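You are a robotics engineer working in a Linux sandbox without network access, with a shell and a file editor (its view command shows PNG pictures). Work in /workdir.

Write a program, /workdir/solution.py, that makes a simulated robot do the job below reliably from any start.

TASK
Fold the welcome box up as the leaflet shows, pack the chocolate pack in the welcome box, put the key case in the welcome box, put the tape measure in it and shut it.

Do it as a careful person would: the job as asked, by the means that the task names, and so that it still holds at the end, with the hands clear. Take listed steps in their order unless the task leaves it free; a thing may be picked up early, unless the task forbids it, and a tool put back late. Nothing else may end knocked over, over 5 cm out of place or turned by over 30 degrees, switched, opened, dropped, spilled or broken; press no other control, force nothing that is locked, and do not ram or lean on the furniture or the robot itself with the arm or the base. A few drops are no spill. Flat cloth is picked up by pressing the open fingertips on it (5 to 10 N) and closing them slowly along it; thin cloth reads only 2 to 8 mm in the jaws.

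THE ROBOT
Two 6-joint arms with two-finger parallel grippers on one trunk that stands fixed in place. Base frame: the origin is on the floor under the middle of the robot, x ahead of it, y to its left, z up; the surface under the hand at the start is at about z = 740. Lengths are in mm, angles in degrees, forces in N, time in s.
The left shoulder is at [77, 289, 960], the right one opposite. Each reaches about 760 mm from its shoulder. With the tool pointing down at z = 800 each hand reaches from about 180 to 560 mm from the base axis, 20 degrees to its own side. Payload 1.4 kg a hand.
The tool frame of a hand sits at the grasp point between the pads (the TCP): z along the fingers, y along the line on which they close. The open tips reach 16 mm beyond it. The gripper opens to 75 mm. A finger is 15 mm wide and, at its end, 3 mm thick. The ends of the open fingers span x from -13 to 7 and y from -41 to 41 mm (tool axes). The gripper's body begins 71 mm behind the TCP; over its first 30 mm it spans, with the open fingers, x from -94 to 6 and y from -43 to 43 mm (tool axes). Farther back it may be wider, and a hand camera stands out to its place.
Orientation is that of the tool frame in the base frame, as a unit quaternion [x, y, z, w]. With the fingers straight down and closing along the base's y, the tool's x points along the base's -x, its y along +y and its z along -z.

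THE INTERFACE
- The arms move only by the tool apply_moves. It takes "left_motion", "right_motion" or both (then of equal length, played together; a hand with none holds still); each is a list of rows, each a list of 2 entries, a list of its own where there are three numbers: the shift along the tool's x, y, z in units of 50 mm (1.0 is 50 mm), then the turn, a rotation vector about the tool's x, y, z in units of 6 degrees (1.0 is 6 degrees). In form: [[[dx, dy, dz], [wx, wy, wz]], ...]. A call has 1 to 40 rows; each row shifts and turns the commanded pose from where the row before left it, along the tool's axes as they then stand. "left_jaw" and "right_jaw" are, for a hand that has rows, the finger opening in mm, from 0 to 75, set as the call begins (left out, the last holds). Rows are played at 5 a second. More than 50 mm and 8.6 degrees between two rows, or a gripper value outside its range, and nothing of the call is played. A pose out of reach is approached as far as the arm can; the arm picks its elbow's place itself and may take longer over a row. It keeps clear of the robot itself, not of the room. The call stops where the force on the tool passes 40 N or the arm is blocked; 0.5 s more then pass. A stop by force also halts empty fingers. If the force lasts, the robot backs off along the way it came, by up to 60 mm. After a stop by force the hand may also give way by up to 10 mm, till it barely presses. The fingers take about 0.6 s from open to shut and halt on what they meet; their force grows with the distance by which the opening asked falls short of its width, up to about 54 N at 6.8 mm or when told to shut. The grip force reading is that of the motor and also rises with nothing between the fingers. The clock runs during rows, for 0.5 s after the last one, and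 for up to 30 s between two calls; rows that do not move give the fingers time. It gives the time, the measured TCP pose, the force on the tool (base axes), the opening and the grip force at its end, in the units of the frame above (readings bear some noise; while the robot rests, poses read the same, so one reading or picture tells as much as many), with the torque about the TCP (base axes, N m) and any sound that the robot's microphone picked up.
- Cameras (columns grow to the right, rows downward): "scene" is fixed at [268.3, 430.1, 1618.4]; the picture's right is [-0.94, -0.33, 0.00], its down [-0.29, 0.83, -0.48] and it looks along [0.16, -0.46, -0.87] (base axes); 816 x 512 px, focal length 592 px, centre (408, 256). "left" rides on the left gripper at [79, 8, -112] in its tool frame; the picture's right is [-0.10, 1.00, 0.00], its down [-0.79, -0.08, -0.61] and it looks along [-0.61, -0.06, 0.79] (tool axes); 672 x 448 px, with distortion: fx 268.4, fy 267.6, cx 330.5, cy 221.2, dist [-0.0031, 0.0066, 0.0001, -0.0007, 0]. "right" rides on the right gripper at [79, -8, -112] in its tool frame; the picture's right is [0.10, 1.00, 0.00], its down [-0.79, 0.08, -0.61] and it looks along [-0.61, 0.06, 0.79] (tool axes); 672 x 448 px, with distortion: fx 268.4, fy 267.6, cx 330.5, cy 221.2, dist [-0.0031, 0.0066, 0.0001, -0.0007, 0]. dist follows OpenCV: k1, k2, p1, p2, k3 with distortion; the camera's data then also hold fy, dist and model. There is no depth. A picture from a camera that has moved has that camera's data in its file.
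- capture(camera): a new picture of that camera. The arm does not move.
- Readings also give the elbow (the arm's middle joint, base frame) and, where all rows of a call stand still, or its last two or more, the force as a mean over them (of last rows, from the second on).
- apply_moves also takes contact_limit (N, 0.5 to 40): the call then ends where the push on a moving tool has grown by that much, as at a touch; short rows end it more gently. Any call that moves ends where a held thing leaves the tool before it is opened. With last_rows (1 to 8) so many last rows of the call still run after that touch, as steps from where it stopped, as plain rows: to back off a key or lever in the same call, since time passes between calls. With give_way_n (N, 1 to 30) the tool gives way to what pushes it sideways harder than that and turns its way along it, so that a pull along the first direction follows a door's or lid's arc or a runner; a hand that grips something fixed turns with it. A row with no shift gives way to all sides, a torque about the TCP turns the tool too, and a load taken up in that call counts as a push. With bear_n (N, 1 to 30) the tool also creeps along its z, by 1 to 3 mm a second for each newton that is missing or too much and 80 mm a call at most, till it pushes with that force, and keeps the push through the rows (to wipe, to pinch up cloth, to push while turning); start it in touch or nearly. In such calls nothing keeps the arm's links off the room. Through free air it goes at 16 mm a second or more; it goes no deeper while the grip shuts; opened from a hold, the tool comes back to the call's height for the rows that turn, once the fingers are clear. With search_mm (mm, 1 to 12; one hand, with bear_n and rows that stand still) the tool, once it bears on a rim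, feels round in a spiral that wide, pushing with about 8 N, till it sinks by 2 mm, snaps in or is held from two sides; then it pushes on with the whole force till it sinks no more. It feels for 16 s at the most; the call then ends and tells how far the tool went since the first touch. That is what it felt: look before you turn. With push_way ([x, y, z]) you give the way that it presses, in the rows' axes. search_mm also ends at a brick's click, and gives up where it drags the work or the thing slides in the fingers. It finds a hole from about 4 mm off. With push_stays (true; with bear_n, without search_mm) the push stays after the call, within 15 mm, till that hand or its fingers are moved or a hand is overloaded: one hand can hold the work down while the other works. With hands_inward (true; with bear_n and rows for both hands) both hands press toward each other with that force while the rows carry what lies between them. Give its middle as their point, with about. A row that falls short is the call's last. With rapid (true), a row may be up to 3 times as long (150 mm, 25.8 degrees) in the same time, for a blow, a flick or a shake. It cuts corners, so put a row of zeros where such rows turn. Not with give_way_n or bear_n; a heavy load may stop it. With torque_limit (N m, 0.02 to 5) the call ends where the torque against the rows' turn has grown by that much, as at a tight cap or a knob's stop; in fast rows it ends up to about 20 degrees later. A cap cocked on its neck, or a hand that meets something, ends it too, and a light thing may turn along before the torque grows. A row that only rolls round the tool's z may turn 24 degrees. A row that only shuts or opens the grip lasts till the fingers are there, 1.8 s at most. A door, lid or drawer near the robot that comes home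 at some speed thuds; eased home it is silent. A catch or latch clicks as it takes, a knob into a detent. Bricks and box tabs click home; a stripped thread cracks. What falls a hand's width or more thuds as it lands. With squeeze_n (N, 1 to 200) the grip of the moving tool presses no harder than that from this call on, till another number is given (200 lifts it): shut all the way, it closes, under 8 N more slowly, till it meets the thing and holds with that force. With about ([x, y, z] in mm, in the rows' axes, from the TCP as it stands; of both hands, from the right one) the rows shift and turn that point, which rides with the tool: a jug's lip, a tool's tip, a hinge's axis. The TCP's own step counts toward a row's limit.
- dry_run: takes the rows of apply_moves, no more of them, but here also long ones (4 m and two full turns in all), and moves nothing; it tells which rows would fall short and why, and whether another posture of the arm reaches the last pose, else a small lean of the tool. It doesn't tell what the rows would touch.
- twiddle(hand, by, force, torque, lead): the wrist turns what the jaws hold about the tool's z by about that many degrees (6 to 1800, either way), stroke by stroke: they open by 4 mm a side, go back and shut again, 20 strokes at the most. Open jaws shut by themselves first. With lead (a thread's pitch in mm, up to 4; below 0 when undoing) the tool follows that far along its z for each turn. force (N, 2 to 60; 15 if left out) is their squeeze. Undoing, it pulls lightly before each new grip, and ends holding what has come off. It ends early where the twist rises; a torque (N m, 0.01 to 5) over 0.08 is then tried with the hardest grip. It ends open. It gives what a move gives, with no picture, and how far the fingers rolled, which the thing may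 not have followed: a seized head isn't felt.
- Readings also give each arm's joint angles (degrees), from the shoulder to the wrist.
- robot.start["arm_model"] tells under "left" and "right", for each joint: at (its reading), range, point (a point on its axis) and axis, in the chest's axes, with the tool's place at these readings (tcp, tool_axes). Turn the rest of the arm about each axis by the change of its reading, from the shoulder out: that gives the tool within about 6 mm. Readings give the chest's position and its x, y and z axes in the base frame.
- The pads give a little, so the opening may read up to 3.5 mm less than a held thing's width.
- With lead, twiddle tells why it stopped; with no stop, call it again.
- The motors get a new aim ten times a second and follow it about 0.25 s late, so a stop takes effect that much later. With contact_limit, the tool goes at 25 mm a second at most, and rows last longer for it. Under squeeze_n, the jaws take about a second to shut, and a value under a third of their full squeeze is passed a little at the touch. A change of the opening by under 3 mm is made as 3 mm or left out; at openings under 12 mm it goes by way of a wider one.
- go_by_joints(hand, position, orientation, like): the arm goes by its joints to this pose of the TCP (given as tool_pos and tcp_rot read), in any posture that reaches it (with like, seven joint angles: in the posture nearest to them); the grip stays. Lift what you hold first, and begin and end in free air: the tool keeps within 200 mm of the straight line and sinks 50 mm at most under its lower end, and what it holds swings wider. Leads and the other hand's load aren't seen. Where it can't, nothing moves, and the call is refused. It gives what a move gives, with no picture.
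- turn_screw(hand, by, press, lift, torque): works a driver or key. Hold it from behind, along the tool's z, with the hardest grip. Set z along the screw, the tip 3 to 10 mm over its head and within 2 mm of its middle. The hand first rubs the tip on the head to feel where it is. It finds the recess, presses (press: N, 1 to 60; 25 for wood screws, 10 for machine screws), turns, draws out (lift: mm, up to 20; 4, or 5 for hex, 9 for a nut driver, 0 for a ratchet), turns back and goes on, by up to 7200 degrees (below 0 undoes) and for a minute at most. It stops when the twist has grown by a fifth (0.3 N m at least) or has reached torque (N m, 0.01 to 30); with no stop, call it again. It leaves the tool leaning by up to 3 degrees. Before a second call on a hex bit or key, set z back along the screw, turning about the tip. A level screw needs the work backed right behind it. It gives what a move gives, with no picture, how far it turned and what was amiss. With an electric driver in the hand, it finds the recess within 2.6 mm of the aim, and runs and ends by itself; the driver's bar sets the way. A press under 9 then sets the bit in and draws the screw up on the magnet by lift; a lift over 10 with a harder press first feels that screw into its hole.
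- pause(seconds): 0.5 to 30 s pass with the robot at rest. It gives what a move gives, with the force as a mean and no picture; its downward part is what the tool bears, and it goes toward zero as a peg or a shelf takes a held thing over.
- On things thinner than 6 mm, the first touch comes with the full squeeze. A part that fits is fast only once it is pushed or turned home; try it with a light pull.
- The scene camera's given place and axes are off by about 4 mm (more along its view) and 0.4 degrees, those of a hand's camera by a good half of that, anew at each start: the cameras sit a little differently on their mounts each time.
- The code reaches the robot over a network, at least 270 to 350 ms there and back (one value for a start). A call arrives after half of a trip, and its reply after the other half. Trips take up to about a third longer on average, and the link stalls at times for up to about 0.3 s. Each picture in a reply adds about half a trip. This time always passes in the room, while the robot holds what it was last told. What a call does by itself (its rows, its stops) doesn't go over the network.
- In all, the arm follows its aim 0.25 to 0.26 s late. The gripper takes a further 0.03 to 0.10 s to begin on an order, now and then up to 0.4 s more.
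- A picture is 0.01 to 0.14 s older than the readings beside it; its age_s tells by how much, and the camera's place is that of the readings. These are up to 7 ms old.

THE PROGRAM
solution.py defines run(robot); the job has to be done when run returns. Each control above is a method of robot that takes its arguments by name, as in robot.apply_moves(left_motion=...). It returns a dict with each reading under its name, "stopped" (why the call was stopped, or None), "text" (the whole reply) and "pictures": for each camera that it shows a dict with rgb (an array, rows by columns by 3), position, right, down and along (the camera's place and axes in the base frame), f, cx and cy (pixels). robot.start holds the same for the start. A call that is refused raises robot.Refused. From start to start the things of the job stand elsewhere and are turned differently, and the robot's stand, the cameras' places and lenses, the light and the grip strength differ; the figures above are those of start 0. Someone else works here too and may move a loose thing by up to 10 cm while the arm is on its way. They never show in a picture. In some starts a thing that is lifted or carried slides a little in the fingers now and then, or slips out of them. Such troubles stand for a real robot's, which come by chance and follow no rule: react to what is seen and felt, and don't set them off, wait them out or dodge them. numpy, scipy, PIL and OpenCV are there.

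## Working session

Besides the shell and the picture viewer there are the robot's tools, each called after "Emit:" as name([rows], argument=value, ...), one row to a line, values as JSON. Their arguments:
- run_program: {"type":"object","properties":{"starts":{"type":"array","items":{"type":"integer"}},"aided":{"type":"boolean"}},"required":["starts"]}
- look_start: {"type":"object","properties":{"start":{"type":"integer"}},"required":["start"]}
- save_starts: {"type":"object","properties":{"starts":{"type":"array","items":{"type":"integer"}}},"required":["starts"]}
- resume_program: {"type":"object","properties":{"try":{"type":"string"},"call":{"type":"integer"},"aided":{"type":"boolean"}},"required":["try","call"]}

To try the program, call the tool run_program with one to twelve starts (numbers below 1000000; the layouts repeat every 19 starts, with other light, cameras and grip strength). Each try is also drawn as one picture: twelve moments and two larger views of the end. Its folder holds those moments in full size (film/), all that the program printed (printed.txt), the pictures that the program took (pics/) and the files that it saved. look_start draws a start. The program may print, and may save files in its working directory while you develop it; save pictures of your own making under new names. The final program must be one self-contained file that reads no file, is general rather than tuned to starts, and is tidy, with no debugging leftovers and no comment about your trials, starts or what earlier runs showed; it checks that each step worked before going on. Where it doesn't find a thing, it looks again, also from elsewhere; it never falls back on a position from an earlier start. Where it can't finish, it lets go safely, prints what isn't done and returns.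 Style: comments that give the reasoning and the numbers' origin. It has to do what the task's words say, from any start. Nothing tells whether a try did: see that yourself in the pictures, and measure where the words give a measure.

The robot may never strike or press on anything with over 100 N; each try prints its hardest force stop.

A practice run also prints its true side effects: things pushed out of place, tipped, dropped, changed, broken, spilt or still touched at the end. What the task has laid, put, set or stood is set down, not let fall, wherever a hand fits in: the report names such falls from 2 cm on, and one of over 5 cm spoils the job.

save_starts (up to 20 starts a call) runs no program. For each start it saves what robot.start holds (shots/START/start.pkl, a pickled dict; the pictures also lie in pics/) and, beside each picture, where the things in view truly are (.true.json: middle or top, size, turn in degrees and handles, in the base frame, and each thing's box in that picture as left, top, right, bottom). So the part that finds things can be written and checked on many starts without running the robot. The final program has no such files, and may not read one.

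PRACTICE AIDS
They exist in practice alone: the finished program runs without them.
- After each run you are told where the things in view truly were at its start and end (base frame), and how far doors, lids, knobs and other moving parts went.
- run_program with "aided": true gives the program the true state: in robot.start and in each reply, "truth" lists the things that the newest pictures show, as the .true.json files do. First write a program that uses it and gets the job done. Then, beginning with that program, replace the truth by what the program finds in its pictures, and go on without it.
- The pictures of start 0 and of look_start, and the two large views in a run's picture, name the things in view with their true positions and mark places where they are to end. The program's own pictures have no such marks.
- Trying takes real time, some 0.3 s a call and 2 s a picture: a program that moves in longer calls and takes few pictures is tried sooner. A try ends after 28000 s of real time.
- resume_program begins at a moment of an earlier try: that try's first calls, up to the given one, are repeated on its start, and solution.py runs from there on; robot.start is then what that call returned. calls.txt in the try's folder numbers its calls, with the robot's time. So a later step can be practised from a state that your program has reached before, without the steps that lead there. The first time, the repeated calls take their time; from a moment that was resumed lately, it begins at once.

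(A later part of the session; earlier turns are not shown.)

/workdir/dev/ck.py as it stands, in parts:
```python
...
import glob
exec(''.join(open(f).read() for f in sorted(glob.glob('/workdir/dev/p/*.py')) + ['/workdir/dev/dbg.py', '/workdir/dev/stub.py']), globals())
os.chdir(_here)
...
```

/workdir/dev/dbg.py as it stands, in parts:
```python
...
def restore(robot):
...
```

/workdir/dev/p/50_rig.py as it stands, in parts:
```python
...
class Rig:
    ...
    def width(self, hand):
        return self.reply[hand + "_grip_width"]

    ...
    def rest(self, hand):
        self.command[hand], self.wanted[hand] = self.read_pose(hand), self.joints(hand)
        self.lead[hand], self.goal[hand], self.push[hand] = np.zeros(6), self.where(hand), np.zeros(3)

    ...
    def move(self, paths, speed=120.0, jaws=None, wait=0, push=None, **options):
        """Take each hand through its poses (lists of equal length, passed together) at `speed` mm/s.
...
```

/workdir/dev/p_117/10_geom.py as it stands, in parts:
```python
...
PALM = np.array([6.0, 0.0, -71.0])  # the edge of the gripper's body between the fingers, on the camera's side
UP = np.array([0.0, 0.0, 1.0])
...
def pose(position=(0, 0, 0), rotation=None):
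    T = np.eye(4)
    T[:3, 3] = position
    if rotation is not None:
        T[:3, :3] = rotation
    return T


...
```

```bash
cd /workdir; for d in runs/116_*; do echo $d; grep -E "roll 150|STOPPED|squeezed|nudged|pressed|heard" $d/log.txt | cut -c1-175 | sed 's/stopped in row/r/; s/the force on the tool passed its limit at/FORCE/; s/(the readings are.*//; s/the held thing left the tool.*/slid/; s/F=.*\(Lt=[0-9]* Li=[0-9]*\).*\(Rt=[0-9]* Ri=[0-9]*\)/\1 \2/'; done | head -150
```

```text
runs/116_start2018
#237 roll 150 L (22,89,27) d(-12,1,-7) F(4.4,-1.2,-8.0) H(-1,0,20) | F=85 B=86 Lfe=90 Lbe=90 Lo=90 Lt=96 Li=55 Rfe=90 Rbe=86 box 393,4,741 y1 t0
   #240 STOPPED r 2 (left hand): slid
   #245 ['heard: click, click']
#245 squeezed 14 9.5 5 L (33,101,19) d(-1,2,1) F(1.0,0.3,-9.6) H(1,1,10) | F=87 B=87 Lfe=90 Lbe=90 Lo=90 Lt=85 Li=95 Rfe=89 Rbe=86 box 396,2,741 y-1 t0
#247 pressed L (29,104,12) d(-5,5,-6) F(0.6,0.8,-15.4) H(1,1,9) | F=88 B=88 Lfe=90 Lbe=90 Lo=90 Lt=90 Li=90 Rfe=89 Rbe=86 box 396,2,741 y-1 t0
#249 pressed L (29,103,13) d(-5,4,-5) F(2.3,0.7,-18.5) H(2,0,12) | F=88 B=88 Lfe=90 Lbe=90 Lo=90 Lt=91 Li=89 Rfe=89 Rbe=86 box 396,2,741 y-1 t0
#300 roll 150 R (23,-89,26) d(-11,-1,-7) F(2.2,0.8,-4.1) H(-4,2,21) | Lt=91 Li=89 Rt=100 Ri=53 box 397,1,741 y0 t0
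   #303 STOPPED r 2 (right hand): slid
   #308 ['heard: click, click']
#308 squeezed 14 9.3 4 R (32,-99,16) d(-2,0,-2) F(-1.9,-1.4,-4.6) H(0,-1,10) | Lt=90 Li=89 Rt=81 Ri=100 box 401,4,741 y0 t0
#310 pressed R (28,-99,11) d(-6,0,-7) F(-1.0,-2.2,-12.9) H(1,0,10) | Lt=90 Li=89 Rt=90 Ri=89 box 401,4,741 y0 t0
#312 pressed R (28,-99,11) d(-6,0,-7) F(-0.9,-2.2,-13.1) H(0,1,12) | Lt=90 Li=89 Rt=90 Ri=89 box 401,4,741 y0 t0
runs/116_start2022
#231 roll 150 L (22,88,26) d(-12,0,-7) F(1.9,-0.4,-3.1) H(1,0,19) | F=86 B=85 Lfe=90 Lbe=90 Lo=90 Lt=95 Li=57 Rfe=88 Rbe=88 box 407,6,741 y1 t0
   #234 STOPPED r 2 (left hand): slid
   #237 STOPPED r 1 (left hand): slid
   #240 STOPPED r 6 (left hand): slid
   #240 ['heard: click, click']
#241 squeezed 14 8.5 53 L (31,97,19) d(-3,-2,1) F(1.5,0.7,-9.8) H(1,-1,12) | F=87 B=86 Lfe=90 Lbe=90 Lo=90 Lt=81 Li=100 Rfe=88 Rbe=88 box 412,3,741 y-1 t0
#243 pressed L (25,99,11) d(-9,0,-7) F(1.5,1.5,-16.0) H(1,0,10) | F=88 B=88 Lfe=90 Lbe=90 Lo=90 Lt=90 Li=90 Rfe=88 Rbe=88 box 412,3,741 y-1 t0
#245 pressed L (25,98,11) d(-9,-1,-7) F(1.1,1.8,-15.2) H(1,0,12) | F=88 B=88 Lfe=90 Lbe=90 Lo=90 Lt=91 Li=89 Rfe=88 Rbe=88 box 412,3,741 y-1 t0
#298 roll 150 R (22,-91,26) d(-12,-3,-7) F(3.4,1.3,-4.4) H(0,1,19) | Lt=90 Li=89 Rt=100 Ri=54 box 413,3,741 y-1 t0
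   #305 ['heard: click, click']
#305 squeezed 14 9.5 5 R (30,-100,18) d(-4,-1,-0) F(2.4,-0.3,-11.1) H(1,0,13) | Lt=90 Li=89 Rt=83 Ri=97 box 417,5,741 y1 t0
#307 pressed R (24,-102,10) d(-10,-3,-8) F(1.5,-1.4,-16.0) H(0,1,13) | Lt=90 Li=89 Rt=91 Ri=89 box 417,5,741 y1 t0
#309 pressed R (24,-100,10) d(-10,-1,-8) F(1.2,-1.5,-15.0) H(0,1,14) | Lt=90 Li=89 Rt=92 Ri=88 box 417,5,741 y1 t0
   #324 STOPPED r 27 (right hand): slid
runs/116_start2024
#247 roll 150 L (21,89,26) d(-13,1,-7) F(4.3,-1.4,-5.6) H(-1,0,20) | F=85 B=85 Lfe=90 Lbe=90 Lo=90 Lt=93 Li=59 Rfe=88 Rbe=86 box 410,2,741 y0 t0
   #250 STOPPED r 2 (right hand): FORCE 40 N 
   #255 ['heard: click, click']
#255 squeezed 14 9.2 6 L (29,97,16) d(-5,-2,-2) F(3.5,0.4,-12.0) H(1,0,12) | F=87 B=87 Lfe=90 Lbe=90 Lo=90 Lt=81 Li=100 Rfe=87 Rbe=86 box 415,-2,741 y-1 t0
#257 pressed L (23,95,8) d(-11,-4,-10) F(1.1,2.4,-15.2) H(0,0,14) | F=88 B=88 Lfe=90 Lbe=90 Lo=90 Lt=90 Li=89 Rfe=87 Rbe=86 box 415,-2,741 y-1 t0
#259 pressed L (23,95,8) d(-11,-4,-10) F(3.3,1.8,-18.5) H(-1,-1,14) | F=88 B=88 Lfe=90 Lbe=90 Lo=90 Lt=91 Li=88 Rfe=87 Rbe=86 box 415,-2,741 y-1 t0
#312 roll 150 R (21,-88,25) d(-13,0,-8) F(2.2,0.4,-3.2) H(1,-1,16) | Lt=91 Li=88 Rt=100 Ri=52 box 415,-2,741 y0 t0
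   #316 STOPPED r 2 (right hand): slid
   #319 STOPPED r 4 (right hand): slid
#321 squeezed 14 8.5 57 R (31,-97,20) d(-3,2,2) F(1.8,-0.6,-10.0) H(1,-1,11) | Lt=91 Li=88 Rt=70 Ri=110 box 419,1,741 y2 t0
#323 nudged 10.4 6 R (31,-96,19) d(-3,3,1) F(1.2,-0.7,-8.9) H(1,-2,12) | Lt=91 Li=88 Rt=69 Ri=110 box 419,1,741 y2 t0
   #327 ['heard: click, click']
#327 squeezed 10 9.6 6 R (32,-97,19) d(-2,2,1) F(1.3,-0.5,-7.4) H(1,-1,11) | Lt=91 Li=88 Rt=81 Ri=99 box 419,1,741 y1 t0
#329 pressed R (26,-97,12) d(-8,2,-6) F(1.4,-1.5,-15.8) H(2,-2,10) | Lt=91 Li=88 Rt=90 Ri=90 box 419,1,741 y1 t0
#331 pressed R (27,-96,12) d(-7,3,-6) F(2.6,-1.3,-17.3) H(1,-1,12) | Lt=91 Li=88 Rt=90 Ri=89 box 419,1,741 y2 t0
runs/116_start2025
#243 roll 150 L (21,88,26) d(-13,0,-7) F(3.0,-0.6,-4.2) H(-2,-1,21) | F=86 B=85 Lfe=90 Lbe=90 Lo=90 Lt=94 Li=58 Rfe=88 Rbe=88 box 398,4,741 y-2 t0
   #245 STOPPED r 2 (right hand): FORCE 40 N 
   #250 STOPPED r 3 (left hand): slid
#252 squeezed 14 8.3 59 L (29,98,19) d(-5,-1,1) F(2.0,0.6,-10.5) H(1,-1,11) | F=86 B=85 Lfe=90 Lbe=90 Lo=90 Lt=71 Li=110 Rfe=88 Rbe=88 box 401,4,741 y-3 t0
   #253 ['heard: click, click']
#254 pressed L (22,100,9) d(-12,1,-9) F(1.2,1.8,-15.4) H(0,0,12) | F=88 B=88 Lfe=90 Lbe=90 Lo=90 Lt=91 Li=90 Rfe=88 Rbe=88 box 401,4,741 y-3 t0
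#256 pressed L (22,98,8) d(-12,-1,-10) F(1.6,1.9,-15.5) H(0,0,13) | F=88 B=88 Lfe=90 Lbe=90 Lo=90 Lt=91 Li=88 Rfe=88 Rbe=88 box 401,4,741 y-3 t0
#306 roll 150 R (23,-89,26) d(-11,-1,-7) F(0.7,0.3,-1.4) H(1,-1,15) | Lt=91 Li=88 Rt=100 Ri=52 box 401,4,741 y-3 t0
   #309 STOPPED r 2 (right hand): slid
   #310 ['heard: click, click']
#314 squeezed 14 9.7 4 R (31,-99,19) d(-3,0,1) F(0.3,-0.7,-7.6) H(1,0,12) | Lt=91 Li=88 Rt=82 Ri=98 box 405,6,741 y-1 t0
#316 pressed R (27,-102,11) d(-7,-3,-7) F(0.3,-1.4,-14.0) H(2,-1,11) | Lt=91 Li=88 Rt=90 Ri=89 box 405,6,741 y-1 t0
#318 pressed R (27,-101,12) d(-7,-2,-6) F(0.8,-1.4,-15.1) H(1,0,12) | Lt=91 Li=88 Rt=91 Ri=88 box 405,6,741 y-1 t0
runs/116_start2026
#251 roll 150 L (23,89,25) d(-11,1,-8) F(0.9,-0.5,-1.0) H(-2,-1,20) | F=85 B=85 Lfe=90 Lbe=90 Lo=90 Lt=94 Li=57 Rfe=90 Rbe=86 box 398,7,741 y0 t0
   #254 STOPPED r 2 (left hand): slid
   #258 STOPPED r 3 (left hand): slid
   #260 STOPPED r 6 (left hand): slid
   #260 ['heard: click, click']
#261 squeezed 14 8.5 56 L (32,98,17) d(-2,-1,-1) F(0.7,0.7,-9.2) H(1,-1,13) | F=86 B=86 Lfe=90 Lbe=90 Lo=90 Lt=80 Li=100 Rfe=90 Rbe=86 box 403,5,741 y-1 t0
#263 pressed L (26,98,10) d(-8,-1,-8) F(-0.4,2.1,-13.5) H(0,0,14) | F=88 B=88 Lfe=90 Lbe=90 Lo=90 Lt=90 Li=90 Rfe=90 Rbe=86 box 403,5,741 y-1 t0
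#265 pressed L (26,97,10) d(-8,-2,-8) F(-1.2,2.4,-12.3) H(0,0,14) | F=88 B=88 Lfe=90 Lbe=90 Lo=90 Lt=90 Li=89 Rfe=90 Rbe=86 box 403,5,741 y-1 t0
#318 roll 150 R (23,-89,26) d(-11,-1,-7) F(2.4,0.9,-3.9) H(1,0,16) | Lt=90 Li=89 Rt=100 Ri=54 box 403,4,741 y-1 t0
   #320 STOPPED r 2 (left hand): FORCE 40 N 
   #325 STOPPED r 3 (right hand): slid
#327 squeezed 14 8.5 56 R (32,-98,24) d(-2,1,6) F(3.7,0.0,-13.4) H(2,-1,12) | Lt=90 Li=89 Rt=72 Ri=108 box 406,9,741 y0 t0
   #328 ['heard: click, click']
#329 pressed R (26,-103,12) d(-8,-4,-6) F(1.8,-0.9,-16.9) H(1,-2,12) | Lt=90 Li=89 Rt=93 Ri=86 box 406,9,741 y0 t0
#331 pressed R (26,-101,12) d(-8,-2,-6) F(1.1,-1.3,-15.8) H(1,0,13) | Lt=90 Li=89 Rt=94 Ri=86 box 406,9,741 y0 t0
runs/116_start2027
#247 roll 150 L (25,89,24) d(-9,1,-10) F(0.4,-0.6,-0.4) H(0,0,18) | F=86 B=86 Lfe=90 Lbe=90 Lo=90 Lt=98 Li=57 Rfe=92 Rbe=85 box 408,8,741 y-1 t0
   #251 STOPPED r 2 (left hand): slid
   #254 STOPPED r 3 (left hand): slid
   #256 ['heard: click, click']
#256 squeezed 14 9.4 7 L (32,97,19) d(-2,-2,1) F(1.2,0.7,-9.2) H(1,0,11) | F=88 B=88 Lfe=90 Lbe=90 Lo=90 Lt=81 Li=99 Rfe=92 Rbe=85 box 411,5,741 y-2 t0
#258 pressed L (26,98,11) d(-8,-1,-7) F(1.0,1.4,-15.2) H(1,0,10) | F=88 B=88 Lfe=90 Lbe=90 Lo=90 Lt=90 Li=90 Rfe=92 Rbe=85 box 411,5,741 y-2 t0
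#260 pressed L (27,97,11) d(-7,-2,-7) F(0.4,1.6,-14.2) H(1,0,12) | F=88 B=88 Lfe=90 Lbe=90 Lo=90 Lt=90 Li=89 Rfe=92 Rbe=85 box 411,5,741 y-2 t0
#313 roll 150 R (23,-91,27) d(-11,-3,-7) F(1.5,1.0,-1.4) H(-1,2,20) | Lt=90 Li=89 Rt=99 Ri=53 box 412,4,741 y-2 t0
   #316 STOPPED r 2 (right hand): slid
   #318 ['heard: click, click']
#321 squeezed 14 9.6 4 R (31,-99,17) d(-3,0,-1) F(-0.4,-0.8,-6.7) H(0,-1,12) | Lt=90 Li=89 Rt=85 Ri=96 box 416,5,741 y0 t0
#323 pressed R (25,-100,9) d(-9,-1,-9) F(-0.6,-2.0,-12.5) H(2,1,12) | Lt=90 Li=89 Rt=90 Ri=89 box 416,5,741 y0 t0
   #324 STOPPED r 3 (right hand): slid
#326 pressed R (24,-97,7) d(-10,2,-11) F(0.2,-2.2,-13.2) H(0,0,14) | Lt=90 Li=89 Rt=92 Ri=88 box 417,7,741 y0 t0
   #344 STOPPED r 24 (right hand): slid
runs/116_start2028
#256 roll 150 L (23,88,24) d(-11,-1,-9) F(1.3,-0.2,-2.5) H(1,0,16) | F=85 B=85 Lfe=92 Lbe=90 Lo=90 Lt=93 Li=60 Rfe=89 Rbe=86 box 399,4,741 y-1 t0
   #258 STOPPED r 2 (left hand): slid
   #264 ['heard: click, click']
#264 squeezed 14 9.4 6 L (31,98,18) d(-3,-1,-0) F(0.8,0.7,-8.6) H(2,1,12) | F=88 B=88 Lfe=90 Lbe=90 Lo=90 Lt=81 Li=99 Rfe=89 Rbe=86 box 402,3,741 y-2 t0
#266 pressed L (26,98,11) d(-8,-1,-7) F(0.1,1.7,-13.8) H(2,1,11) | F=88 B=88 Lfe=90 Lbe=90 Lo=90 Lt=90 Li=89 Rfe=89 Rbe=86 box 402,3,741 y-2 t0
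#268 pressed L (26,98,11) d(-8,-1,-7) F(0.1,1.8,-13.6) H(1,1,13) | F=88 B=88 Lfe=90 Lbe=90 Lo=90 Lt=91 Li=89 Rfe=89 Rbe=86 box 402,3,741 y-3 t0
#321 roll 150 R (22,-89,26) d(-12,-1,-8) F(2.2,0.8,-2.9) H(0,0,18) | Lt=90 Li=89 Rt=100 Ri=51 box 401,2,741 y-3 t0
   #327 STOPPED r 8 (right hand): slid
   #329 ['heard: click, click']
#329 squeezed 14 9.4 6 R (31,-99,17) d(-3,0,-1) F(3.2,-0.0,-12.4) H(2,-1,12) | Lt=90 Li=89 Rt=81 Ri=100 box 407,5,741 y-1 t0
#331 pressed R (26,-100,10) d(-8,-1,-8) F(2.6,-1.3,-17.4) H(1,0,11) | Lt=90 Li=89 Rt=91 Ri=89 box 407,5,741 y-1 t0
#333 pressed R (26,-100,10) d(-8,-1,-8) F(2.7,-1.2,-17.9) H(1,-1,12) | Lt=90 Li=89 Rt=91 Ri=88 box 407,5,741 y-1 t0
runs/116_start2029
#246 roll 150 L (21,88,26) d(-13,-1,-7) F(3.4,-0.8,-4.9) H(-1,-1,20) | F=85 B=85 Lfe=90 Lbe=90 Lo=90 Lt=92 Li=60 Rfe=91 Rbe=86 box 407,1,741 y-1 t0
   #248 STOPPED r 2 (right hand): FORCE 40 N 
   #250 STOPPED r 2 (left hand): slid
   #255 ['heard: click, click']
#255 squeezed 14 9.5 5 L (31,98,16) d(-3,-1,-2) F(0.5,0.8,-8.2) H(2,1,11) | F=88 B=88 Lfe=90 Lbe=90 Lo=90 Lt=81 Li=100 Rfe=91 Rbe=86 box 409,0,741 y-2 t0
#257 pressed L (26,98,11) d(-8,-1,-7) F(0.3,1.8,-14.6) H(1,2,11) | F=88 B=88 Lfe=90 Lbe=90 Lo=90 Lt=90 Li=90 Rfe=91 Rbe=86 box 409,0,741 y-2 t0
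#259 pressed L (26,97,11) d(-8,-2,-7) F(1.8,1.4,-16.5) H(1,1,12) | F=88 B=88 Lfe=90 Lbe=90 Lo=90 Lt=90 Li=89 Rfe=91 Rbe=86 box 409,0,741 y-2 t0
#311 roll 150 R (22,-90,26) d(-12,-2,-8) F(3.0,1.0,-4.2) H(0,-1,18) | Lt=90 Li=89 Rt=100 Ri=54 box 410,0,741 y-1 t0
   #314 STOPPED r 2 (right hand): slid
   #315 ['heard: click, click']
   #318 STOPPED r 4 (right hand): slid
#320 squeezed 14 8.5 51 R (31,-98,18) d(-3,1,-0) F(0.9,-0.8,-8.8) H(3,-2,11) | Lt=90 Li=89 Rt=82 Ri=98 box 415,3,741 y-1 t0
#322 pressed R (25,-100,10) d(-9,-1,-8) F(-0.2,-1.8,-13.2) H(1,-1,10) | Lt=90 Li=89 Rt=90 Ri=90 box 415,3,741 y-1 t0
#324 pressed R (25,-99,11) d(-9,0,-7) F(1.0,-1.7,-14.9) H(1,0,10) | Lt=90 Li=89 Rt=91 Ri=88 box 415,3,741 y-1 t0
runs/116_start2030
#254 roll 150 L (24,90,24) d(-10,2,-9) F(2.8,-1.3,-4.1) H(-2,-1,19) | F=86 B=86 Lfe=90 Lbe=90 Lo=90 Lt=98 Li=56 Rfe=88 Rbe=84 box 398,8,741 y1 t0
   #257 STOPPED r 2 (left hand): slid
#262 squeezed 14 10.0 8 L (32,100,18) d(-2,1,0) F(1.3,0.4,-9.8) H(1,1,12) | F=86 B=86 Lfe=90 Lbe=90 Lo=90 Lt=69 Li=110 Rfe=88 Rbe=84 box 402,7,741 y0 t0
   #263 ['heard: click, click']
#264 pressed L (27,102,11) d(-7,3,-7) F(0.7,1.3,-15.0) H(2,0,11) | F=88 B=88 Lfe=90 Lbe=90 Lo=90 Lt=90 Li=90 Rfe=88 Rbe=84 box 402,7,741 y0 t0
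#266 pressed L (27,101,12) d(-7,2,-6) F(0.8,1.3,-15.5) H(1,-1,12) | F=88 B=88 Lfe=90 Lbe=90 Lo=90 Lt=90 Li=89 Rfe=88 Rbe=84 box 402,7,741 y0 t0
#319 roll 150 R (22,-89,25) d(-12,-1,-9) F(0.4,0.2,-0.2) H(-1,1,18) | Lt=90 Li=89 Rt=100 Ri=52 box 402,6,741 y0 t0
   #322 STOPPED r 2 (left hand): FORCE 40 N 
   #326 STOPPED r 3 (right hand): slid
#328 squeezed 14 8.5 50 R (30,-98,23) d(-4,1,5) F(5.5,0.5,-15.1) H(1,0,9) | Lt=90 Li=89 Rt=74 Ri=107 box 406,11,741 y1 t0
   #329 STOPPED r 1 (right hand): FORCE 42 N 
   #329 ['heard: click, click']
#331 pressed R (22,-103,9) d(-12,-4,-9) F(1.7,-1.1,-15.6) H(2,-2,11) | Lt=90 Li=89 Rt=94 Ri=85 box 407,10,741 y1 t0
#333 pressed R (22,-102,9) d(-12,-3,-9) F(2.2,-1.1,-16.2) H(2,-1,12) | Lt=90 Li=89 Rt=94 Ri=85 box 407,10,741 y1 t0
runs/116_start2031
#243 roll 150 L (23,89,26) d(-11,1,-8) F(3.7,-1.3,-6.0) H(0,-1,19) | F=86 B=86 Lfe=90 Lbe=90 Lo=89 Lt=98 Li=55 Rfe=89 Rbe=86 box 405,2,741 y-1 t0
   #246 STOPPED r 2 (left hand): slid
   #251 ['heard: click, click']
#251 squeezed 14 9.5 4 L (31,100,17) d(-3,1,-1) F(1.1,0.3,-9.3) H(1,0,12) | F=88 B=88 Lfe=90 Lbe=90 Lo=90 Lt=81 Li=99 Rfe=89 Rbe=86 box 409,0,741 y-2 t0
#253 pressed L (26,101,11) d(-8,2,-7) F(0.6,1.3,-15.1) H(0,0,13) | F=88 B=88 Lfe=90 Lbe=90 Lo=90 Lt=90 Li=90 Rfe=89 Rbe=86 box 409,0,741 y-2 t0
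#255 pressed L (25,100,10) d(-9,1,-8) F(1.3,1.2,-15.7) H(0,0,14) | F=88 B=88 Lfe=90 Lbe=90 Lo=90 Lt=91 Li=89 Rfe=89 Rbe=85 box 409,0,741 y-2 t0
#308 roll 150 R (26,-90,27) d(-8,-2,-6) F(1.5,1.0,-3.3) H(0,-1,18) | Lt=91 Li=89 Rt=98 Ri=53 box 409,0,741 y-2 t0
   #311 STOPPED r 2 (left hand): FORCE 40 N 
   #315 STOPPED r 4 (right hand): slid
   #317 ['heard: click, click']
#317 squeezed 14 9.5 6 R (34,-98,19) d(0,1,1) F(0.7,-0.5,-9.1) H(2,-2,11) | Lt=91 Li=89 Rt=81 Ri=99 box 415,5,741 y-1 t0
#319 pressed R (30,-99,14) d(-4,0,-4) F(0.2,-1.4,-14.4) H(1,-2,11) | Lt=91 Li=89 Rt=90 Ri=90 box 415,5,741 y-1 t0
#321 pressed R (30,-99,13) d(-4,0,-5) F(0.0,-1.4,-14.2) H(1,-2,12) | Lt=91 Li=89 Rt=91 Ri=89 box 415,5,741 y-1 t0
runs/116_start2032
#259 roll 150 L (21,90,24) d(-13,2,-10) F(3.8,-1.2,-6.3) H(-1,-1,22) | F=86 B=85 Lfe=90 Lbe=90 Lo=90 Lt=97 Li=58 Rfe=89 Rbe=84 box 392,-2,741 y-2 t0
   #263 STOPPED r 2 (left hand): slid
```

```bash
cd /workdir; cat > solution.py <<'E'
def run(robot):
    print(robot.start["stopped"])
    print("\n".join(l for l in robot.start["text"].split("\n") if "chest" not in l and "elbow" not in l and "joint" not in l))
E
```

```text
(no output)
```

Emit:
resume_program(try="117_start2036", call=263)

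```text
start 2036: the program ran to its end; ended at 566 s after 0 calls; force stops 2, the hardest at 84 N; side effects: welcome box left side is still touched; welcome box left inner is still touched; picture: runs/119_start2036/film.png
truly, at the start (base frame, mm): welcome box middle [471.0, -100.0, 741.0], turned -112.0 degrees; chocolate pack middle [559.0, -461.0, 748.0], turned 159.0 degrees; welcome box inside top [475.0, -101.0, 743.0], turned -112.0 degrees; key case middle [399.0, 314.0, 748.0], turned -151.0 degrees; tape measure middle [472.0, 198.0, 748.0], turned -135.0 degrees; welcome box right front ear middle [338.0, -182.0, 741.0], turned to -0.0 degrees (shut 90.0, open 0.0); welcome box right outer wall middle [418.0, -227.0, 741.0], turned to -0.0 degrees (shut 90.0, open 0.0); welcome box right wall top middle [404.0, -262.0, 741.0], turned to -0.0 degrees (shut 90.0, open 0.0); welcome box right inner wall middle [390.0, -297.0, 741.0], turned to -0.0 degrees (shut 90.0, open 0.0); welcome box front wall middle [385.0, -64.0, 741.0], turned to 0.0 degrees (shut 90.0, open 0.0); welcome box left front ear middle [434.0, 52.0, 741.0], turned to -0.0 degrees (shut 90.0, open 0.0); welcome box right back ear middle [508.0, -252.0, 741.0], turned to -0.0 degrees (shut 90.0, open 0.0); welcome box back wall middle [558.0, -136.0, 741.0], turned to -0.0 degrees (shut 90.0, open 0.0); welcome box left outer wall middle [524.0, 28.0, 741.0], turned to -0.0 degrees (shut 90.0, open 0.0); welcome box left wall top middle [538.0, 63.0, 741.0], turned to -0.0 degrees (shut 90.0, open 0.0); welcome box left inner wall middle [552.0, 97.0, 741.0], turned to 0.0 degrees (shut 90.0, open 0.0)
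truly, at the end (base frame, mm): welcome box middle [397.0, 10.0, 741.0], turned -91.0 degrees; chocolate pack middle [559.0, -461.0, 748.0], turned 159.0 degrees; welcome box inside top [401.0, 10.0, 743.0], turned -91.0 degrees; key case middle [403.0, 459.0, 748.0], turned 175.0 degrees; tape measure middle [491.0, 394.0, 748.0], turned 162.0 degrees; welcome box left inner wall middle [398.0, 102.0, 779.0], turned to 100.3 degrees (shut 90.0, open 0.0); welcome box left outer wall middle [398.0, 113.0, 776.0], turned to 89.4 degrees (shut 90.0, open 0.0); welcome box left back ear middle [434.0, 109.0, 777.0], turned to 89.5 degrees (shut 90.0, open 0.0); welcome box left wall top middle [398.0, 110.0, 812.0], turned to 71.6 degrees (shut 90.0, open 0.0); welcome box left front ear middle [363.0, 110.0, 777.0], turned to 89.5 degrees (shut 90.0, open 0.0); welcome box right front ear middle [361.0, -89.0, 777.0], turned to 91.5 degrees (shut 90.0, open 0.0); welcome box right back ear middle [432.0, -92.0, 777.0], turned to 87.7 degrees (shut 90.0, open 0.0); welcome box front wall middle [335.0, 10.0, 776.0], turned to 85.2 degrees (shut 90.0, open 0.0); welcome box right outer wall middle [396.0, -128.0, 742.0], turned to 0.1 degrees (shut 90.0, open 0.0); welcome box back wall middle [459.0, 9.0, 776.0], turned to 85.1 degrees (shut 90.0, open 0.0); welcome box left lid wing middle [470.0, 127.0, 867.0], turned to 0.0 degrees (shut 90.0, open 0.0)
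truly, parts that move: welcome box right front ear turns from 90 (shut) to 0 (open) degrees: -0 at the start, -17.7 to 154.4 on the way, 91.5 at the end; welcome box right outer wall turns from 90 (shut) to 0 (open) degrees: -0 at the start, -0.5 to 0.3 on the way, 0.1 at the end; welcome box right wall top turns from 90 (shut) to 0 (open) degrees: -0 at the start, -0 to 0.1 on the way, 0 at the end; welcome box right inner wall turns from 90 (shut) to 0 (open) degrees: -0 at the start, -0 to -0 on the way, 0 at the end; welcome box front wall turns from 90 (shut) to 0 (open) degrees: 0 at the start, 0 to 142.9 on the way, 85.2 at the end; welcome box left front ear turns from 90 (shut) to 0 (open) degrees: -0 at the start, -17.7 to 150 on the way, 89.5 at the end; welcome box right back ear turns from 90 (shut) to 0 (open) degrees: -0 at the start, -27.8 to 148.3 on the way, 87.7 at the end; welcome box back wall turns from 90 (shut) to 0 (open) degrees: -0 at the start, -0 to 146.5 on the way, 85.1 at the end
stopped in row 1 (left hand): the force on the tool passed its limit at 84 N (the readings are from after the stop); the commanded pose is now the measured one
time_s: 566.0
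left_tool_pos: [414.1, 113.3, 765.3]
left_tcp_rot: [0.023, 0.932, 0.026, 0.36]
left_force: [0.9, -0.3, 1.6]
left_mean force: [-8.34, 0.6, 23.65]
left_torque: [-0.03, -0.01, 0.02]
left_grip_width: 17.8
left_grip_force: 0.9
right_tool_pos: [384.4, -45.8, 762.2]
right_tcp_rot: [0.017, 0.972, 0.068, 0.224]
right_force: [0.3, 0.6, -0.2]
right_mean force: [0.58, 0.26, 12.11]
right_torque: [0.0, -0.02, -0.03]
right_grip_width: 0.0
right_grip_force: 0.0
stops so far: 2, the hardest at 84 N
stopped in row 1 (left hand): the force on the tool passed its limit at 84 N (the readings are from after the stop); the commanded pose is now the measured one
```

```bash
cd /workdir; cp dev/final_117.py solution.py
```

```text
(no output)
```

```bash
cd /workdir; cat dev/stub.py; cat dev/build.sh; ls runs/116_start2030/ck_* | tr '\n' ' '
```

```text
_NAMES = {'front wall': 'front', 'back wall': 'back', 'lid': 'lid', 'tuck flap': 'tuck'}
for _s in HANDS:
    for _a, _b in (('front ear', 'front ear'), ('back ear', 'back ear'), ('outer wall', 'outer'), ('wall top', 'top'), ('inner wall', 'inner'), ('lid wing', 'wing')): _NAMES[_s + ' ' + _a] = _s + ' ' + _b
def known(rig, name): return rig.robot.known.get(name)
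def true_place(rig):
    b = known(rig, 'welcome box'); return np.array([*b['centre'][:2], (b['yaw'] + 90 + 180) % 360 - 180])
def gauge(rig):
    if rig.robot.known: rig.gauge = rig.belief.box() @ inv(box_at(true_place(rig))); log('gauge', place_of(rig.belief.box()) - true_place(rig))
def dump(rig, kind, views, **more):
    d = dict(kind=kind, n=rig.robot.n, gauge=getattr(rig, 'gauge', None), known=dict(rig.robot.known), fresh=dict(rig.robot.fresh), angles=dict(rig.angles), place=place_of(rig.belief.box()),
             seen=dict(rig.seen), clicks=dict(rig.clicks), cov=rig.belief.cov[-3:, -3:].copy(), camera=dict(rig.camera), widths={h: rig.width(h) for h in HANDS}, tools={h: rig.where(h) for h in HANDS}, packed=list(rig.packed),
             pictures=[(v.picture.name, {**{k: x for k, x in v.picture.raw.items() if k != 'rgb'}, 'png': cv2.imencode('.png', v.picture.raw['rgb'])[1]}, v.camera) for v in views], **more)
    pickle.dump(d, open('d%03d_%s.pkl' % (rig.robot.n, kind), 'wb'))
_init = Picture.__init__
def _keep(self, name, data, *a):
    _init(self, name, data, *a); self.raw = data
Picture.__init__ = _keep
def inspected(rig, fit, views):
    dump(rig, 'box', views); a = fit.angles(fit.state); s = '#%d seen %dv q%.2f%s' % (rig.robot.n, len(views), fit.share, '' if fit.sound else '?')
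    if rig.robot.known:
        p = fit.state[:3] - place_of(rig.gauge @ box_at(true_place(rig))); p[2] = (p[2] + 90) % 180 - 90
        e = {_ABB[k]: a[v] - known(rig, 'welcome box ' + k)['now'] for k, v in _NAMES.items() if rig.robot.fresh.get('welcome box ' + k, -99) >= rig.robot.n - 2 * len(views) - 1}
        log(s, 'err', vec(p, 1), ' '.join('%s%+d' % (k, round(x)) for k, x in e.items() if abs(x) > 3), '|', truth(rig))
    else: log(s, vec(fit.state[:3]), ' '.join('%s=%d' % (_ABB[k], round(a[v])) for k, v in _NAMES.items() if abs(a[v]) > 2))
def noted(rig, view, name, place, fit, least):
    t = known(rig, name); e = ''
    if place is None or fit < 0.45: return
    if t and hasattr(rig, 'gauge'):
        e = place - place_of(rig.gauge @ box_at([*t['centre'][:2], t['yaw']])); m = 90 if name[0] == 't' else 180; e[2] = (e[2] + m / 2) % m - m / 2
    if least != 0.75 or len(e) and fit >= least and abs(e).max() > 8: log('   #%d %s %s fit %.2f at %s err %s' % (rig.robot.n, view.picture.name, name, fit, vec(place), vec(e)))
def inside_truth(rig, name):
    t = known(rig, name)
    return '' if not t else 'true %s yaw %d tilt %s' % (vec(carry(inv(box_at(true_place(rig))), t['centre'])), t['yaw'] - true_place(rig)[2], t.get('tilt'))
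def mark(rig, what):
    checkpoint(rig, '%03d' % rig.robot.n)
def run(robot):
    rig = restore(robot) if 'CKPT' in globals() else Rig(Counting(robot))
    try: job(rig)
    except (GiveUp, Snag) as e: log('GAVE UP', repr(e)); print('gave up', e)
    except Exception: log(traceback.format_exc()); raise
    log('end', truth(rig), 't', rig.reply['time_s'])
def peek(rig, kind): dump(rig, kind, [rig.view('right'), rig.view('left'), rig.view('scene')])
def probe(rig, label, opening):
    if not rig.robot.known: return state(rig, label)
    a = {k: known(rig, 'welcome box ' + k)['now'] for k in ('lid', 'tuck flap', 'back wall')}
    l, t = a['lid'] + a['back wall'] - 90, a['tuck flap']
    B = rig.gauge @ box_at(true_place(rig)); T = inv(B) @ rig.where('left')
    tips = carry(T, [[5.5, s * opening / 2, 15.5] for s in (1, -1)]); tips = tips[np.argsort(tips[:, 0])]
    f = carry(inv(tuck_frame(l, t)), tips[0]); r = carry(inv(lid_frame(l)), tips[1]); F = B[:3, :3].T @ rig.load('left'); G = tuck_frame(l, t)[:3, :3].T @ F
    d = tips[1] - tips[0]
    log('%s l=%.0f t=%.0f r=%.0f off=%.0f | rear d=%.0f off=%.0f | tilt %.0f  F%s R%s box %s' % (label, l, t, f[2], f[0], LID - r[2], r[0], np.degrees(np.arctan2(d[2], d[0])), vec(F, 1), vec(B[:3, :3].T @ rig.load('right'), 1), vec(place_of(B) - place_of(rig.belief.box()))))
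#!/bin/bash
# build.sh experiment.py [checkpoint.pkl ...]
cd /workdir
cat dev/p/*.py dev/dbg.py $1 > solution.py; shift
if [ -n "$1" ]; then echo "CKPT = []" >> solution.py; for c in "$@"; do echo "CKPT.append('$(base64 -w0 $c)')" >> solution.py; done; fi
python3 -m py_compile solution.py
runs/116_start2030/ck_042.pkl runs/116_start2030/ck_066.pkl runs/116_start2030/ck_082.pkl runs/116_start2030/ck_094.pkl runs/116_start2030/ck_128.pkl runs/116_start2030/ck_150.pkl runs/116_start2030/ck_159.pkl runs/116_start2030/ck_168.pkl runs/116_start2030/ck_187.pkl runs/116_start2030/ck_210.pkl runs/116_start2030/ck_222.pkl runs/116_start2030/ck_275.pkl runs/116_start2030/ck_287.pkl runs/116_start2030/ck_342.pkl runs/116_start2030/ck_361.pkl runs/116_start2030/ck_378.pkl runs/116_start2030/ck_396.pkl runs/116_start2030/ck_413.pkl runs/116_start2030/ck_427.pkl runs/116_start2030/ck_438.pkl 
```

```bash
cd /workdir; cat > dev/x2.py <<'E'
exec(open('/workdir/dev/stub.py').read().replace('def run(', 'def run0(')) if False else None
def run(robot):
    rig = restore(robot); rig.reply = robot.start; rig.holder = None; rig.belief.mean[:-3] = 0
    h = 'right'; rig.rest(h); rig.rest('left'); rig.bearing[h] = PALM
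    def show(l): print(l, 'w %.1f F %.1f z %.1f' % (rig.width(h), rig.reply[h + '_grip_force'], rig.reply[h + '_tool_pos'][2]), rig.reply.get('heard'), rig.reply['stopped'], round(rig.reply['time_s'], 1))
    show('start'); T = rig.goal[h]
    for wide, narrow in ((14, 9), (18, 9), (14, 8), (14, 6)):
        rig.move({}, jaws={h: wide}, wait=2, squeeze_n=200); show('open')
        rig.move({}, jaws={h: narrow}, wait=7); show('close %g' % narrow)
        if rig.reply[h + '_grip_force'] > 20 and narrow > 6:
            rig.move({h: T}, wait=3, squeeze_n=8); show('  capped')
    rig.move({h: pose(-3 * UP) @ T}, push={h: -14 * UP}, wait=2, squeeze_n=8); show('press capped')
    rig.move({}, jaws={h: 14}, wait=2, squeeze_n=200); show('open')
    rig.move({}, jaws={h: 9}, wait=7); show('nudge')
    rig.move({}, jaws={h: 14}, wait=2); show('open')
E
sed -i 1d dev/x2.py; cat dev/stub.py dev/x2.py > /tmp/x.py; dev/build.sh /tmp/x.py runs/116_start2030/ck_287.pkl
```

```text
(no output)
```

Emit:
resume_program(try="117_start2036", call=347)

```text
start 2036: the program ran to its end; ended at 758 s after 14 calls; force stops 0; side effects: welcome box is still touched; welcome box right roll is still touched; picture: runs/120_start2036/film.png
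truly, at the start (base frame, mm): welcome box middle [471.0, -100.0, 741.0], turned -112.0 degrees; chocolate pack middle [559.0, -461.0, 748.0], turned 159.0 degrees; welcome box inside top [475.0, -101.0, 743.0], turned -112.0 degrees; key case middle [399.0, 314.0, 748.0], turned -151.0 degrees; tape measure middle [472.0, 198.0, 748.0], turned -135.0 degrees; welcome box right front ear middle [338.0, -182.0, 741.0], turned to -0.0 degrees (shut 90.0, open 0.0); welcome box right outer wall middle [418.0, -227.0, 741.0], turned to -0.0 degrees (shut 90.0, open 0.0); welcome box right wall top middle [404.0, -262.0, 741.0], turned to -0.0 degrees (shut 90.0, open 0.0); welcome box right inner wall middle [390.0, -297.0, 741.0], turned to -0.0 degrees (shut 90.0, open 0.0); welcome box front wall middle [385.0, -64.0, 741.0], turned to 0.0 degrees (shut 90.0, open 0.0); welcome box left front ear middle [434.0, 52.0, 741.0], turned to -0.0 degrees (shut 90.0, open 0.0); welcome box right back ear middle [508.0, -252.0, 741.0], turned to -0.0 degrees (shut 90.0, open 0.0); welcome box back wall middle [558.0, -136.0, 741.0], turned to -0.0 degrees (shut 90.0, open 0.0); welcome box left outer wall middle [524.0, 28.0, 741.0], turned to -0.0 degrees (shut 90.0, open 0.0); welcome box left wall top middle [538.0, 63.0, 741.0], turned to -0.0 degrees (shut 90.0, open 0.0); welcome box left inner wall middle [552.0, 97.0, 741.0], turned to 0.0 degrees (shut 90.0, open 0.0)
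truly, at the end (base frame, mm): welcome box middle [403.0, 10.0, 741.0], turned -90.0 degrees; chocolate pack middle [559.0, -461.0, 748.0], turned 159.0 degrees; welcome box right inner wall middle [403.0, -86.0, 777.0], turned to 91.1 degrees (shut 90.0, open 0.0); welcome box right outer wall middle [403.0, -93.0, 776.0], turned to 90.3 degrees (shut 90.0, open 0.0); welcome box right back ear middle [436.0, -90.0, 775.0], turned to 90.0 degrees (shut 90.0, open 0.0); welcome box right wall top middle [403.0, -89.0, 811.0], turned to 89.3 degrees (shut 90.0, open 0.0); welcome box left inner wall middle [404.0, 107.0, 777.0], turned to 89.4 degrees (shut 90.0, open 0.0); welcome box left front ear middle [371.0, 111.0, 775.0], turned to 89.5 degrees (shut 90.0, open 0.0); welcome box right front ear middle [370.0, -89.0, 775.0], turned to 90.0 degrees (shut 90.0, open 0.0); welcome box left outer wall middle [404.0, 114.0, 776.0], turned to 89.6 degrees (shut 90.0, open 0.0); welcome box left wall top middle [404.0, 111.0, 811.0], turned to 90.0 degrees (shut 90.0, open 0.0); welcome box front wall middle [344.0, 11.0, 776.0], turned to 89.2 degrees (shut 90.0, open 0.0); welcome box back wall middle [463.0, 10.0, 776.0], turned to 89.1 degrees (shut 90.0, open 0.0); welcome box right lid wing middle [478.0, -107.0, 866.0], turned to 10.1 degrees (shut 90.0, open 0.0); welcome box lid middle [483.0, 10.0, 865.0], turned to -18.6 degrees (shut 90.0, open 0.0); welcome box left lid wing middle [483.0, 128.0, 865.0], turned to 0.0 degrees (shut 90.0, open 0.0)
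truly, parts that move: welcome box right front ear turns from 90 (shut) to 0 (open) degrees: -0 at the start, -0 to 90 on the way, 90 at the end; welcome box right outer wall turns from 90 (shut) to 0 (open) degrees: -0 at the start, -0 to 90.3 on the way, 90.3 at the end; welcome box right wall top turns from 90 (shut) to 0 (open) degrees: -0 at the start, -0 to 89.3 on the way, 89.3 at the end; welcome box right inner wall turns from 90 (shut) to 0 (open) degrees: -0 at the start, -0 to 108.2 on the way, 91.1 at the end; welcome box front wall turns from 90 (shut) to 0 (open) degrees: 0 at the start, 0 to 89.2 on the way, 89.2 at the end; welcome box left front ear turns from 90 (shut) to 0 (open) degrees: -0 at the start, -0 to 89.5 on the way, 89.5 at the end; welcome box right back ear turns from 90 (shut) to 0 (open) degrees: -0 at the start, -0 to 90 on the way, 90 at the end; welcome box back wall turns from 90 (shut) to 0 (open) degrees: -0 at the start, -0 to 89.1 on the way, 89.1 at the end
start w 9.5 F 1.7 z 774.7 None None 730.7
open w 14.5 F 0.1 z 774.4 None None 732.3
close 9 w 9.5 F 2.4 z 774.4 None None 734.7
open w 18.5 F 0.0 z 774.0 None None 736.3
close 9 w 9.5 F 2.6 z 773.8 None None 738.9
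open w 14.5 F 0.1 z 773.8 None None 740.5
close 8 w 8.8 F 30.7 z 774.0 None None 743.5
  capped w 8.8 F 30.4 z 774.0 None None 745.1
open w 13.8 F 0.0 z 774.2 None None 746.5
close 6 w 8.8 F 35.1 z 773.9 None None 749.1
press capped w 8.8 F 34.8 z 771.7 None None 751.1
open w 13.5 F 0.1 z 771.0 click, click None 752.5
nudge w 8.5 F 51.7 z 770.8 None None 756.7
open w 13.8 F 0.4 z 770.2 None None 758.1
```

```bash
cd /workdir; cp dev/final_117.py solution.py; cat runs/120*/log.txt | cut -c1-200
```

```text
   #298 ['heard: click, click']
   #299 STOPPED stopped in row 2 (right hand): the held thing left the tool; the commanded pose is now the measured one [-0.5, 0.0, 0.0] [-0.2, -0.3, -0.6]
```

```bash
cd /workdir; cat > dev/x2.py <<'E'
def run(robot):
    rig = restore(robot); rig.reply = robot.start; rig.holder = None; rig.belief.mean[:-3] = 0
    h = 'right'; rig.rest(h); rig.rest('left'); rig.bearing[h] = PALM
    def show(l): print(l, 'w %.1f F %.1f z %.1f' % (rig.width(h), rig.reply[h + '_grip_force'], rig.reply[h + '_tool_pos'][2]), rig.reply.get('heard'), rig.reply['stopped'], round(rig.reply['time_s'], 1))
    show('start'); T = rig.goal[h]
    for narrow, cap in ((8, 8), (6, 8), (0, 8), (0, 5), (0, 12), (6, 12), (0, 20)):
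        rig.move({}, jaws={h: 16}, wait=2, squeeze_n=200); show('open')
        rig.move({}, jaws={h: narrow}, wait=7, squeeze_n=cap); show('   close %g cap %g' % (narrow, cap))
    for again, cap in ((0, 6), (9, 6), (9.5, 200)):
        rig.move({}, jaws={h: 16}, wait=2, squeeze_n=200); show('open')
        rig.move({}, jaws={h: 4}, wait=7); show('   hard')
        rig.move({}, jaws={h: again}, wait=4, squeeze_n=cap); show('   again %g cap %g' % (again, cap))
    rig.move({}, jaws={h: 16}, wait=2, squeeze_n=200); show('open')
    rig.move({}, jaws={h: 0}, wait=7, squeeze_n=8); show('   close')
    rig.move({h: pose(-3 * UP) @ T}, push={h: -14 * UP}, wait=2); show('press capped')
    rig.move({}, jaws={h: 14}, wait=2); show('open')
E
cat dev/stub.py dev/x2.py > /tmp/x.py; dev/build.sh /tmp/x.py runs/116_start2030/ck_287.pkl
```

```text
(no output)
```

Emit:
resume_program(try="117_start2036", call=347)

```text
start 2036: the program ran to its end; ended at 797 s after 27 calls; force stops 0; side effects: welcome box is still touched; welcome box right roll is still touched; picture: runs/121_start2036/film.png
truly, at the start (base frame, mm): welcome box middle [471.0, -100.0, 741.0], turned -112.0 degrees; chocolate pack middle [559.0, -461.0, 748.0], turned 159.0 degrees; welcome box inside top [475.0, -101.0, 743.0], turned -112.0 degrees; key case middle [399.0, 314.0, 748.0], turned -151.0 degrees; tape measure middle [472.0, 198.0, 748.0], turned -135.0 degrees; welcome box right front ear middle [338.0, -182.0, 741.0], turned to -0.0 degrees (shut 90.0, open 0.0); welcome box right outer wall middle [418.0, -227.0, 741.0], turned to -0.0 degrees (shut 90.0, open 0.0); welcome box right wall top middle [404.0, -262.0, 741.0], turned to -0.0 degrees (shut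 90.0, open 0.0); welcome box right inner wall middle [390.0, -297.0, 741.0], turned to -0.0 degrees (shut 90.0, open 0.0); welcome box front wall middle [385.0, -64.0, 741.0], turned to 0.0 degrees (shut 90.0, open 0.0); welcome box left front ear middle [434.0, 52.0, 741.0], turned to -0.0 degrees (shut 90.0, open 0.0); welcome box right back ear middle [508.0, -252.0, 741.0], turned to -0.0 degrees (shut 90.0, open 0.0); welcome box back wall middle [558.0, -136.0, 741.0], turned to -0.0 degrees (shut 90.0, open 0.0); welcome box left outer wall middle [524.0, 28.0, 741.0], turned to -0.0 degrees (shut 90.0, open 0.0); welcome box left wall top middle [538.0, 63.0, 741.0], turned to -0.0 degrees (shut 90.0, open 0.0); welcome box left inner wall middle [552.0, 97.0, 741.0], turned to 0.0 degrees (shut 90.0, open 0.0)
truly, at the end (base frame, mm): welcome box middle [401.0, 10.0, 741.0], turned -90.0 degrees; chocolate pack middle [559.0, -461.0, 748.0], turned 159.0 degrees; welcome box right inner wall middle [401.0, -87.0, 777.0], turned to 95.4 degrees (shut 90.0, open 0.0); welcome box right outer wall middle [401.0, -94.0, 776.0], turned to 89.6 degrees (shut 90.0, open 0.0); welcome box right back ear middle [434.0, -90.0, 775.0], turned to 89.5 degrees (shut 90.0, open 0.0); welcome box right wall top middle [401.0, -90.0, 811.0], turned to 84.0 degrees (shut 90.0, open 0.0); welcome box left inner wall middle [402.0, 106.0, 777.0], turned to 89.4 degrees (shut 90.0, open 0.0); welcome box right front ear middle [368.0, -90.0, 775.0], turned to 89.5 degrees (shut 90.0, open 0.0); welcome box left front ear middle [369.0, 110.0, 775.0], turned to 89.5 degrees (shut 90.0, open 0.0); welcome box left outer wall middle [402.0, 113.0, 776.0], turned to 89.6 degrees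 (shut 90.0, open 0.0); welcome box left wall top middle [402.0, 110.0, 811.0], turned to 90.0 degrees (shut 90.0, open 0.0); welcome box front wall middle [342.0, 10.0, 776.0], turned to 89.4 degrees (shut 90.0, open 0.0); welcome box back wall middle [461.0, 10.0, 776.0], turned to 89.3 degrees (shut 90.0, open 0.0); welcome box right lid wing middle [476.0, -108.0, 866.0], turned to 10.1 degrees (shut 90.0, open 0.0); welcome box lid middle [480.0, 10.0, 865.0], turned to -18.6 degrees (shut 90.0, open 0.0); welcome box left lid wing middle [481.0, 127.0, 865.0], turned to 0.0 degrees (shut 90.0, open 0.0)
truly, parts that move: welcome box right front ear turns from 90 (shut) to 0 (open) degrees: -0 at the start, -0 to 89.6 on the way, 89.5 at the end; welcome box right outer wall turns from 90 (shut) to 0 (open) degrees: -0 at the start, -0 to 89.9 on the way, 89.6 at the end; welcome box right wall top turns from 90 (shut) to 0 (open) degrees: -0 at the start, -0 to 84 on the way, 84 at the end; welcome box right inner wall turns from 90 (shut) to 0 (open) degrees: -0 at the start, -0 to 108.2 on the way, 95.4 at the end; welcome box front wall turns from 90 (shut) to 0 (open) degrees: 0 at the start, 0 to 89.4 on the way, 89.4 at the end; welcome box left front ear turns from 90 (shut) to 0 (open) degrees: -0 at the start, -0 to 89.5 on the way, 89.5 at the end; welcome box right back ear turns from 90 (shut) to 0 (open) degrees: -0 at the start, -0 to 89.6 on the way, 89.5 at the end; welcome box back wall turns from 90 (shut) to 0 (open) degrees: -0 at the start, -0 to 89.3 on the way, 89.3 at the end
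start w 9.5 F 1.7 z 774.7 None None 730.7
open w 16.5 F 0.1 z 774.4 None None 732.3
   close 8 cap 8 w 8.8 F 30.0 z 774.3 None None 735.3
open w 15.8 F 0.0 z 774.4 None None 737.1
   close 6 cap 8 w 9.2 F 8.2 z 774.3 None None 739.9
open w 16.2 F 0.0 z 773.9 None None 741.5
   close 0 cap 8 w 9.0 F 22.1 z 773.8 None None 744.3
open w 16.0 F 0.1 z 773.7 None None 745.9
   close 0 cap 5 w 9.2 F 7.2 z 773.7 None None 748.7
open w 16.2 F 0.0 z 773.6 None None 750.3
   close 0 cap 12 w 9.0 F 21.5 z 773.8 click, click None 753.1
open w 16.0 F 0.0 z 773.9 None None 754.7
   close 6 cap 12 w 9.0 F 19.7 z 773.8 None None 757.5
open w 16.0 F 0.0 z 774.1 None None 758.9
   close 0 cap 20 w 8.8 F 31.6 z 774.0 None None 761.7
open w 15.8 F 0.0 z 773.6 None None 763.3
   hard w 9.0 F 27.4 z 773.7 None None 765.9
   again 0 cap 6 w 9.0 F 27.5 z 773.7 None None 767.7
open w 16.0 F 0.1 z 773.9 None None 769.3
   hard w 9.0 F 26.5 z 773.8 None None 776.5
   again 9 cap 6 w 9.2 F 8.4 z 774.0 None None 778.3
open w 16.2 F 0.1 z 774.4 None None 779.9
   hard w 9.0 F 22.9 z 774.5 None None 787.1
   again 9.5 cap 200 w 10.0 F 0.2 z 774.6 None None 788.9
open w 16.0 F 0.0 z 774.6 None None 790.5
   close w 9.2 F 7.3 z 774.0 None None 793.3
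press capped w 9.2 F 6.8 z 770.8 None None 795.4
open w 14.2 F 0.1 z 770.8 None None 796.8
```

```bash
cd /workdir; cp dev/final_117.py solution.py; cat runs/121*/log.txt | cut -c1-200
```

```text
   #297 ['heard: click, click']
```

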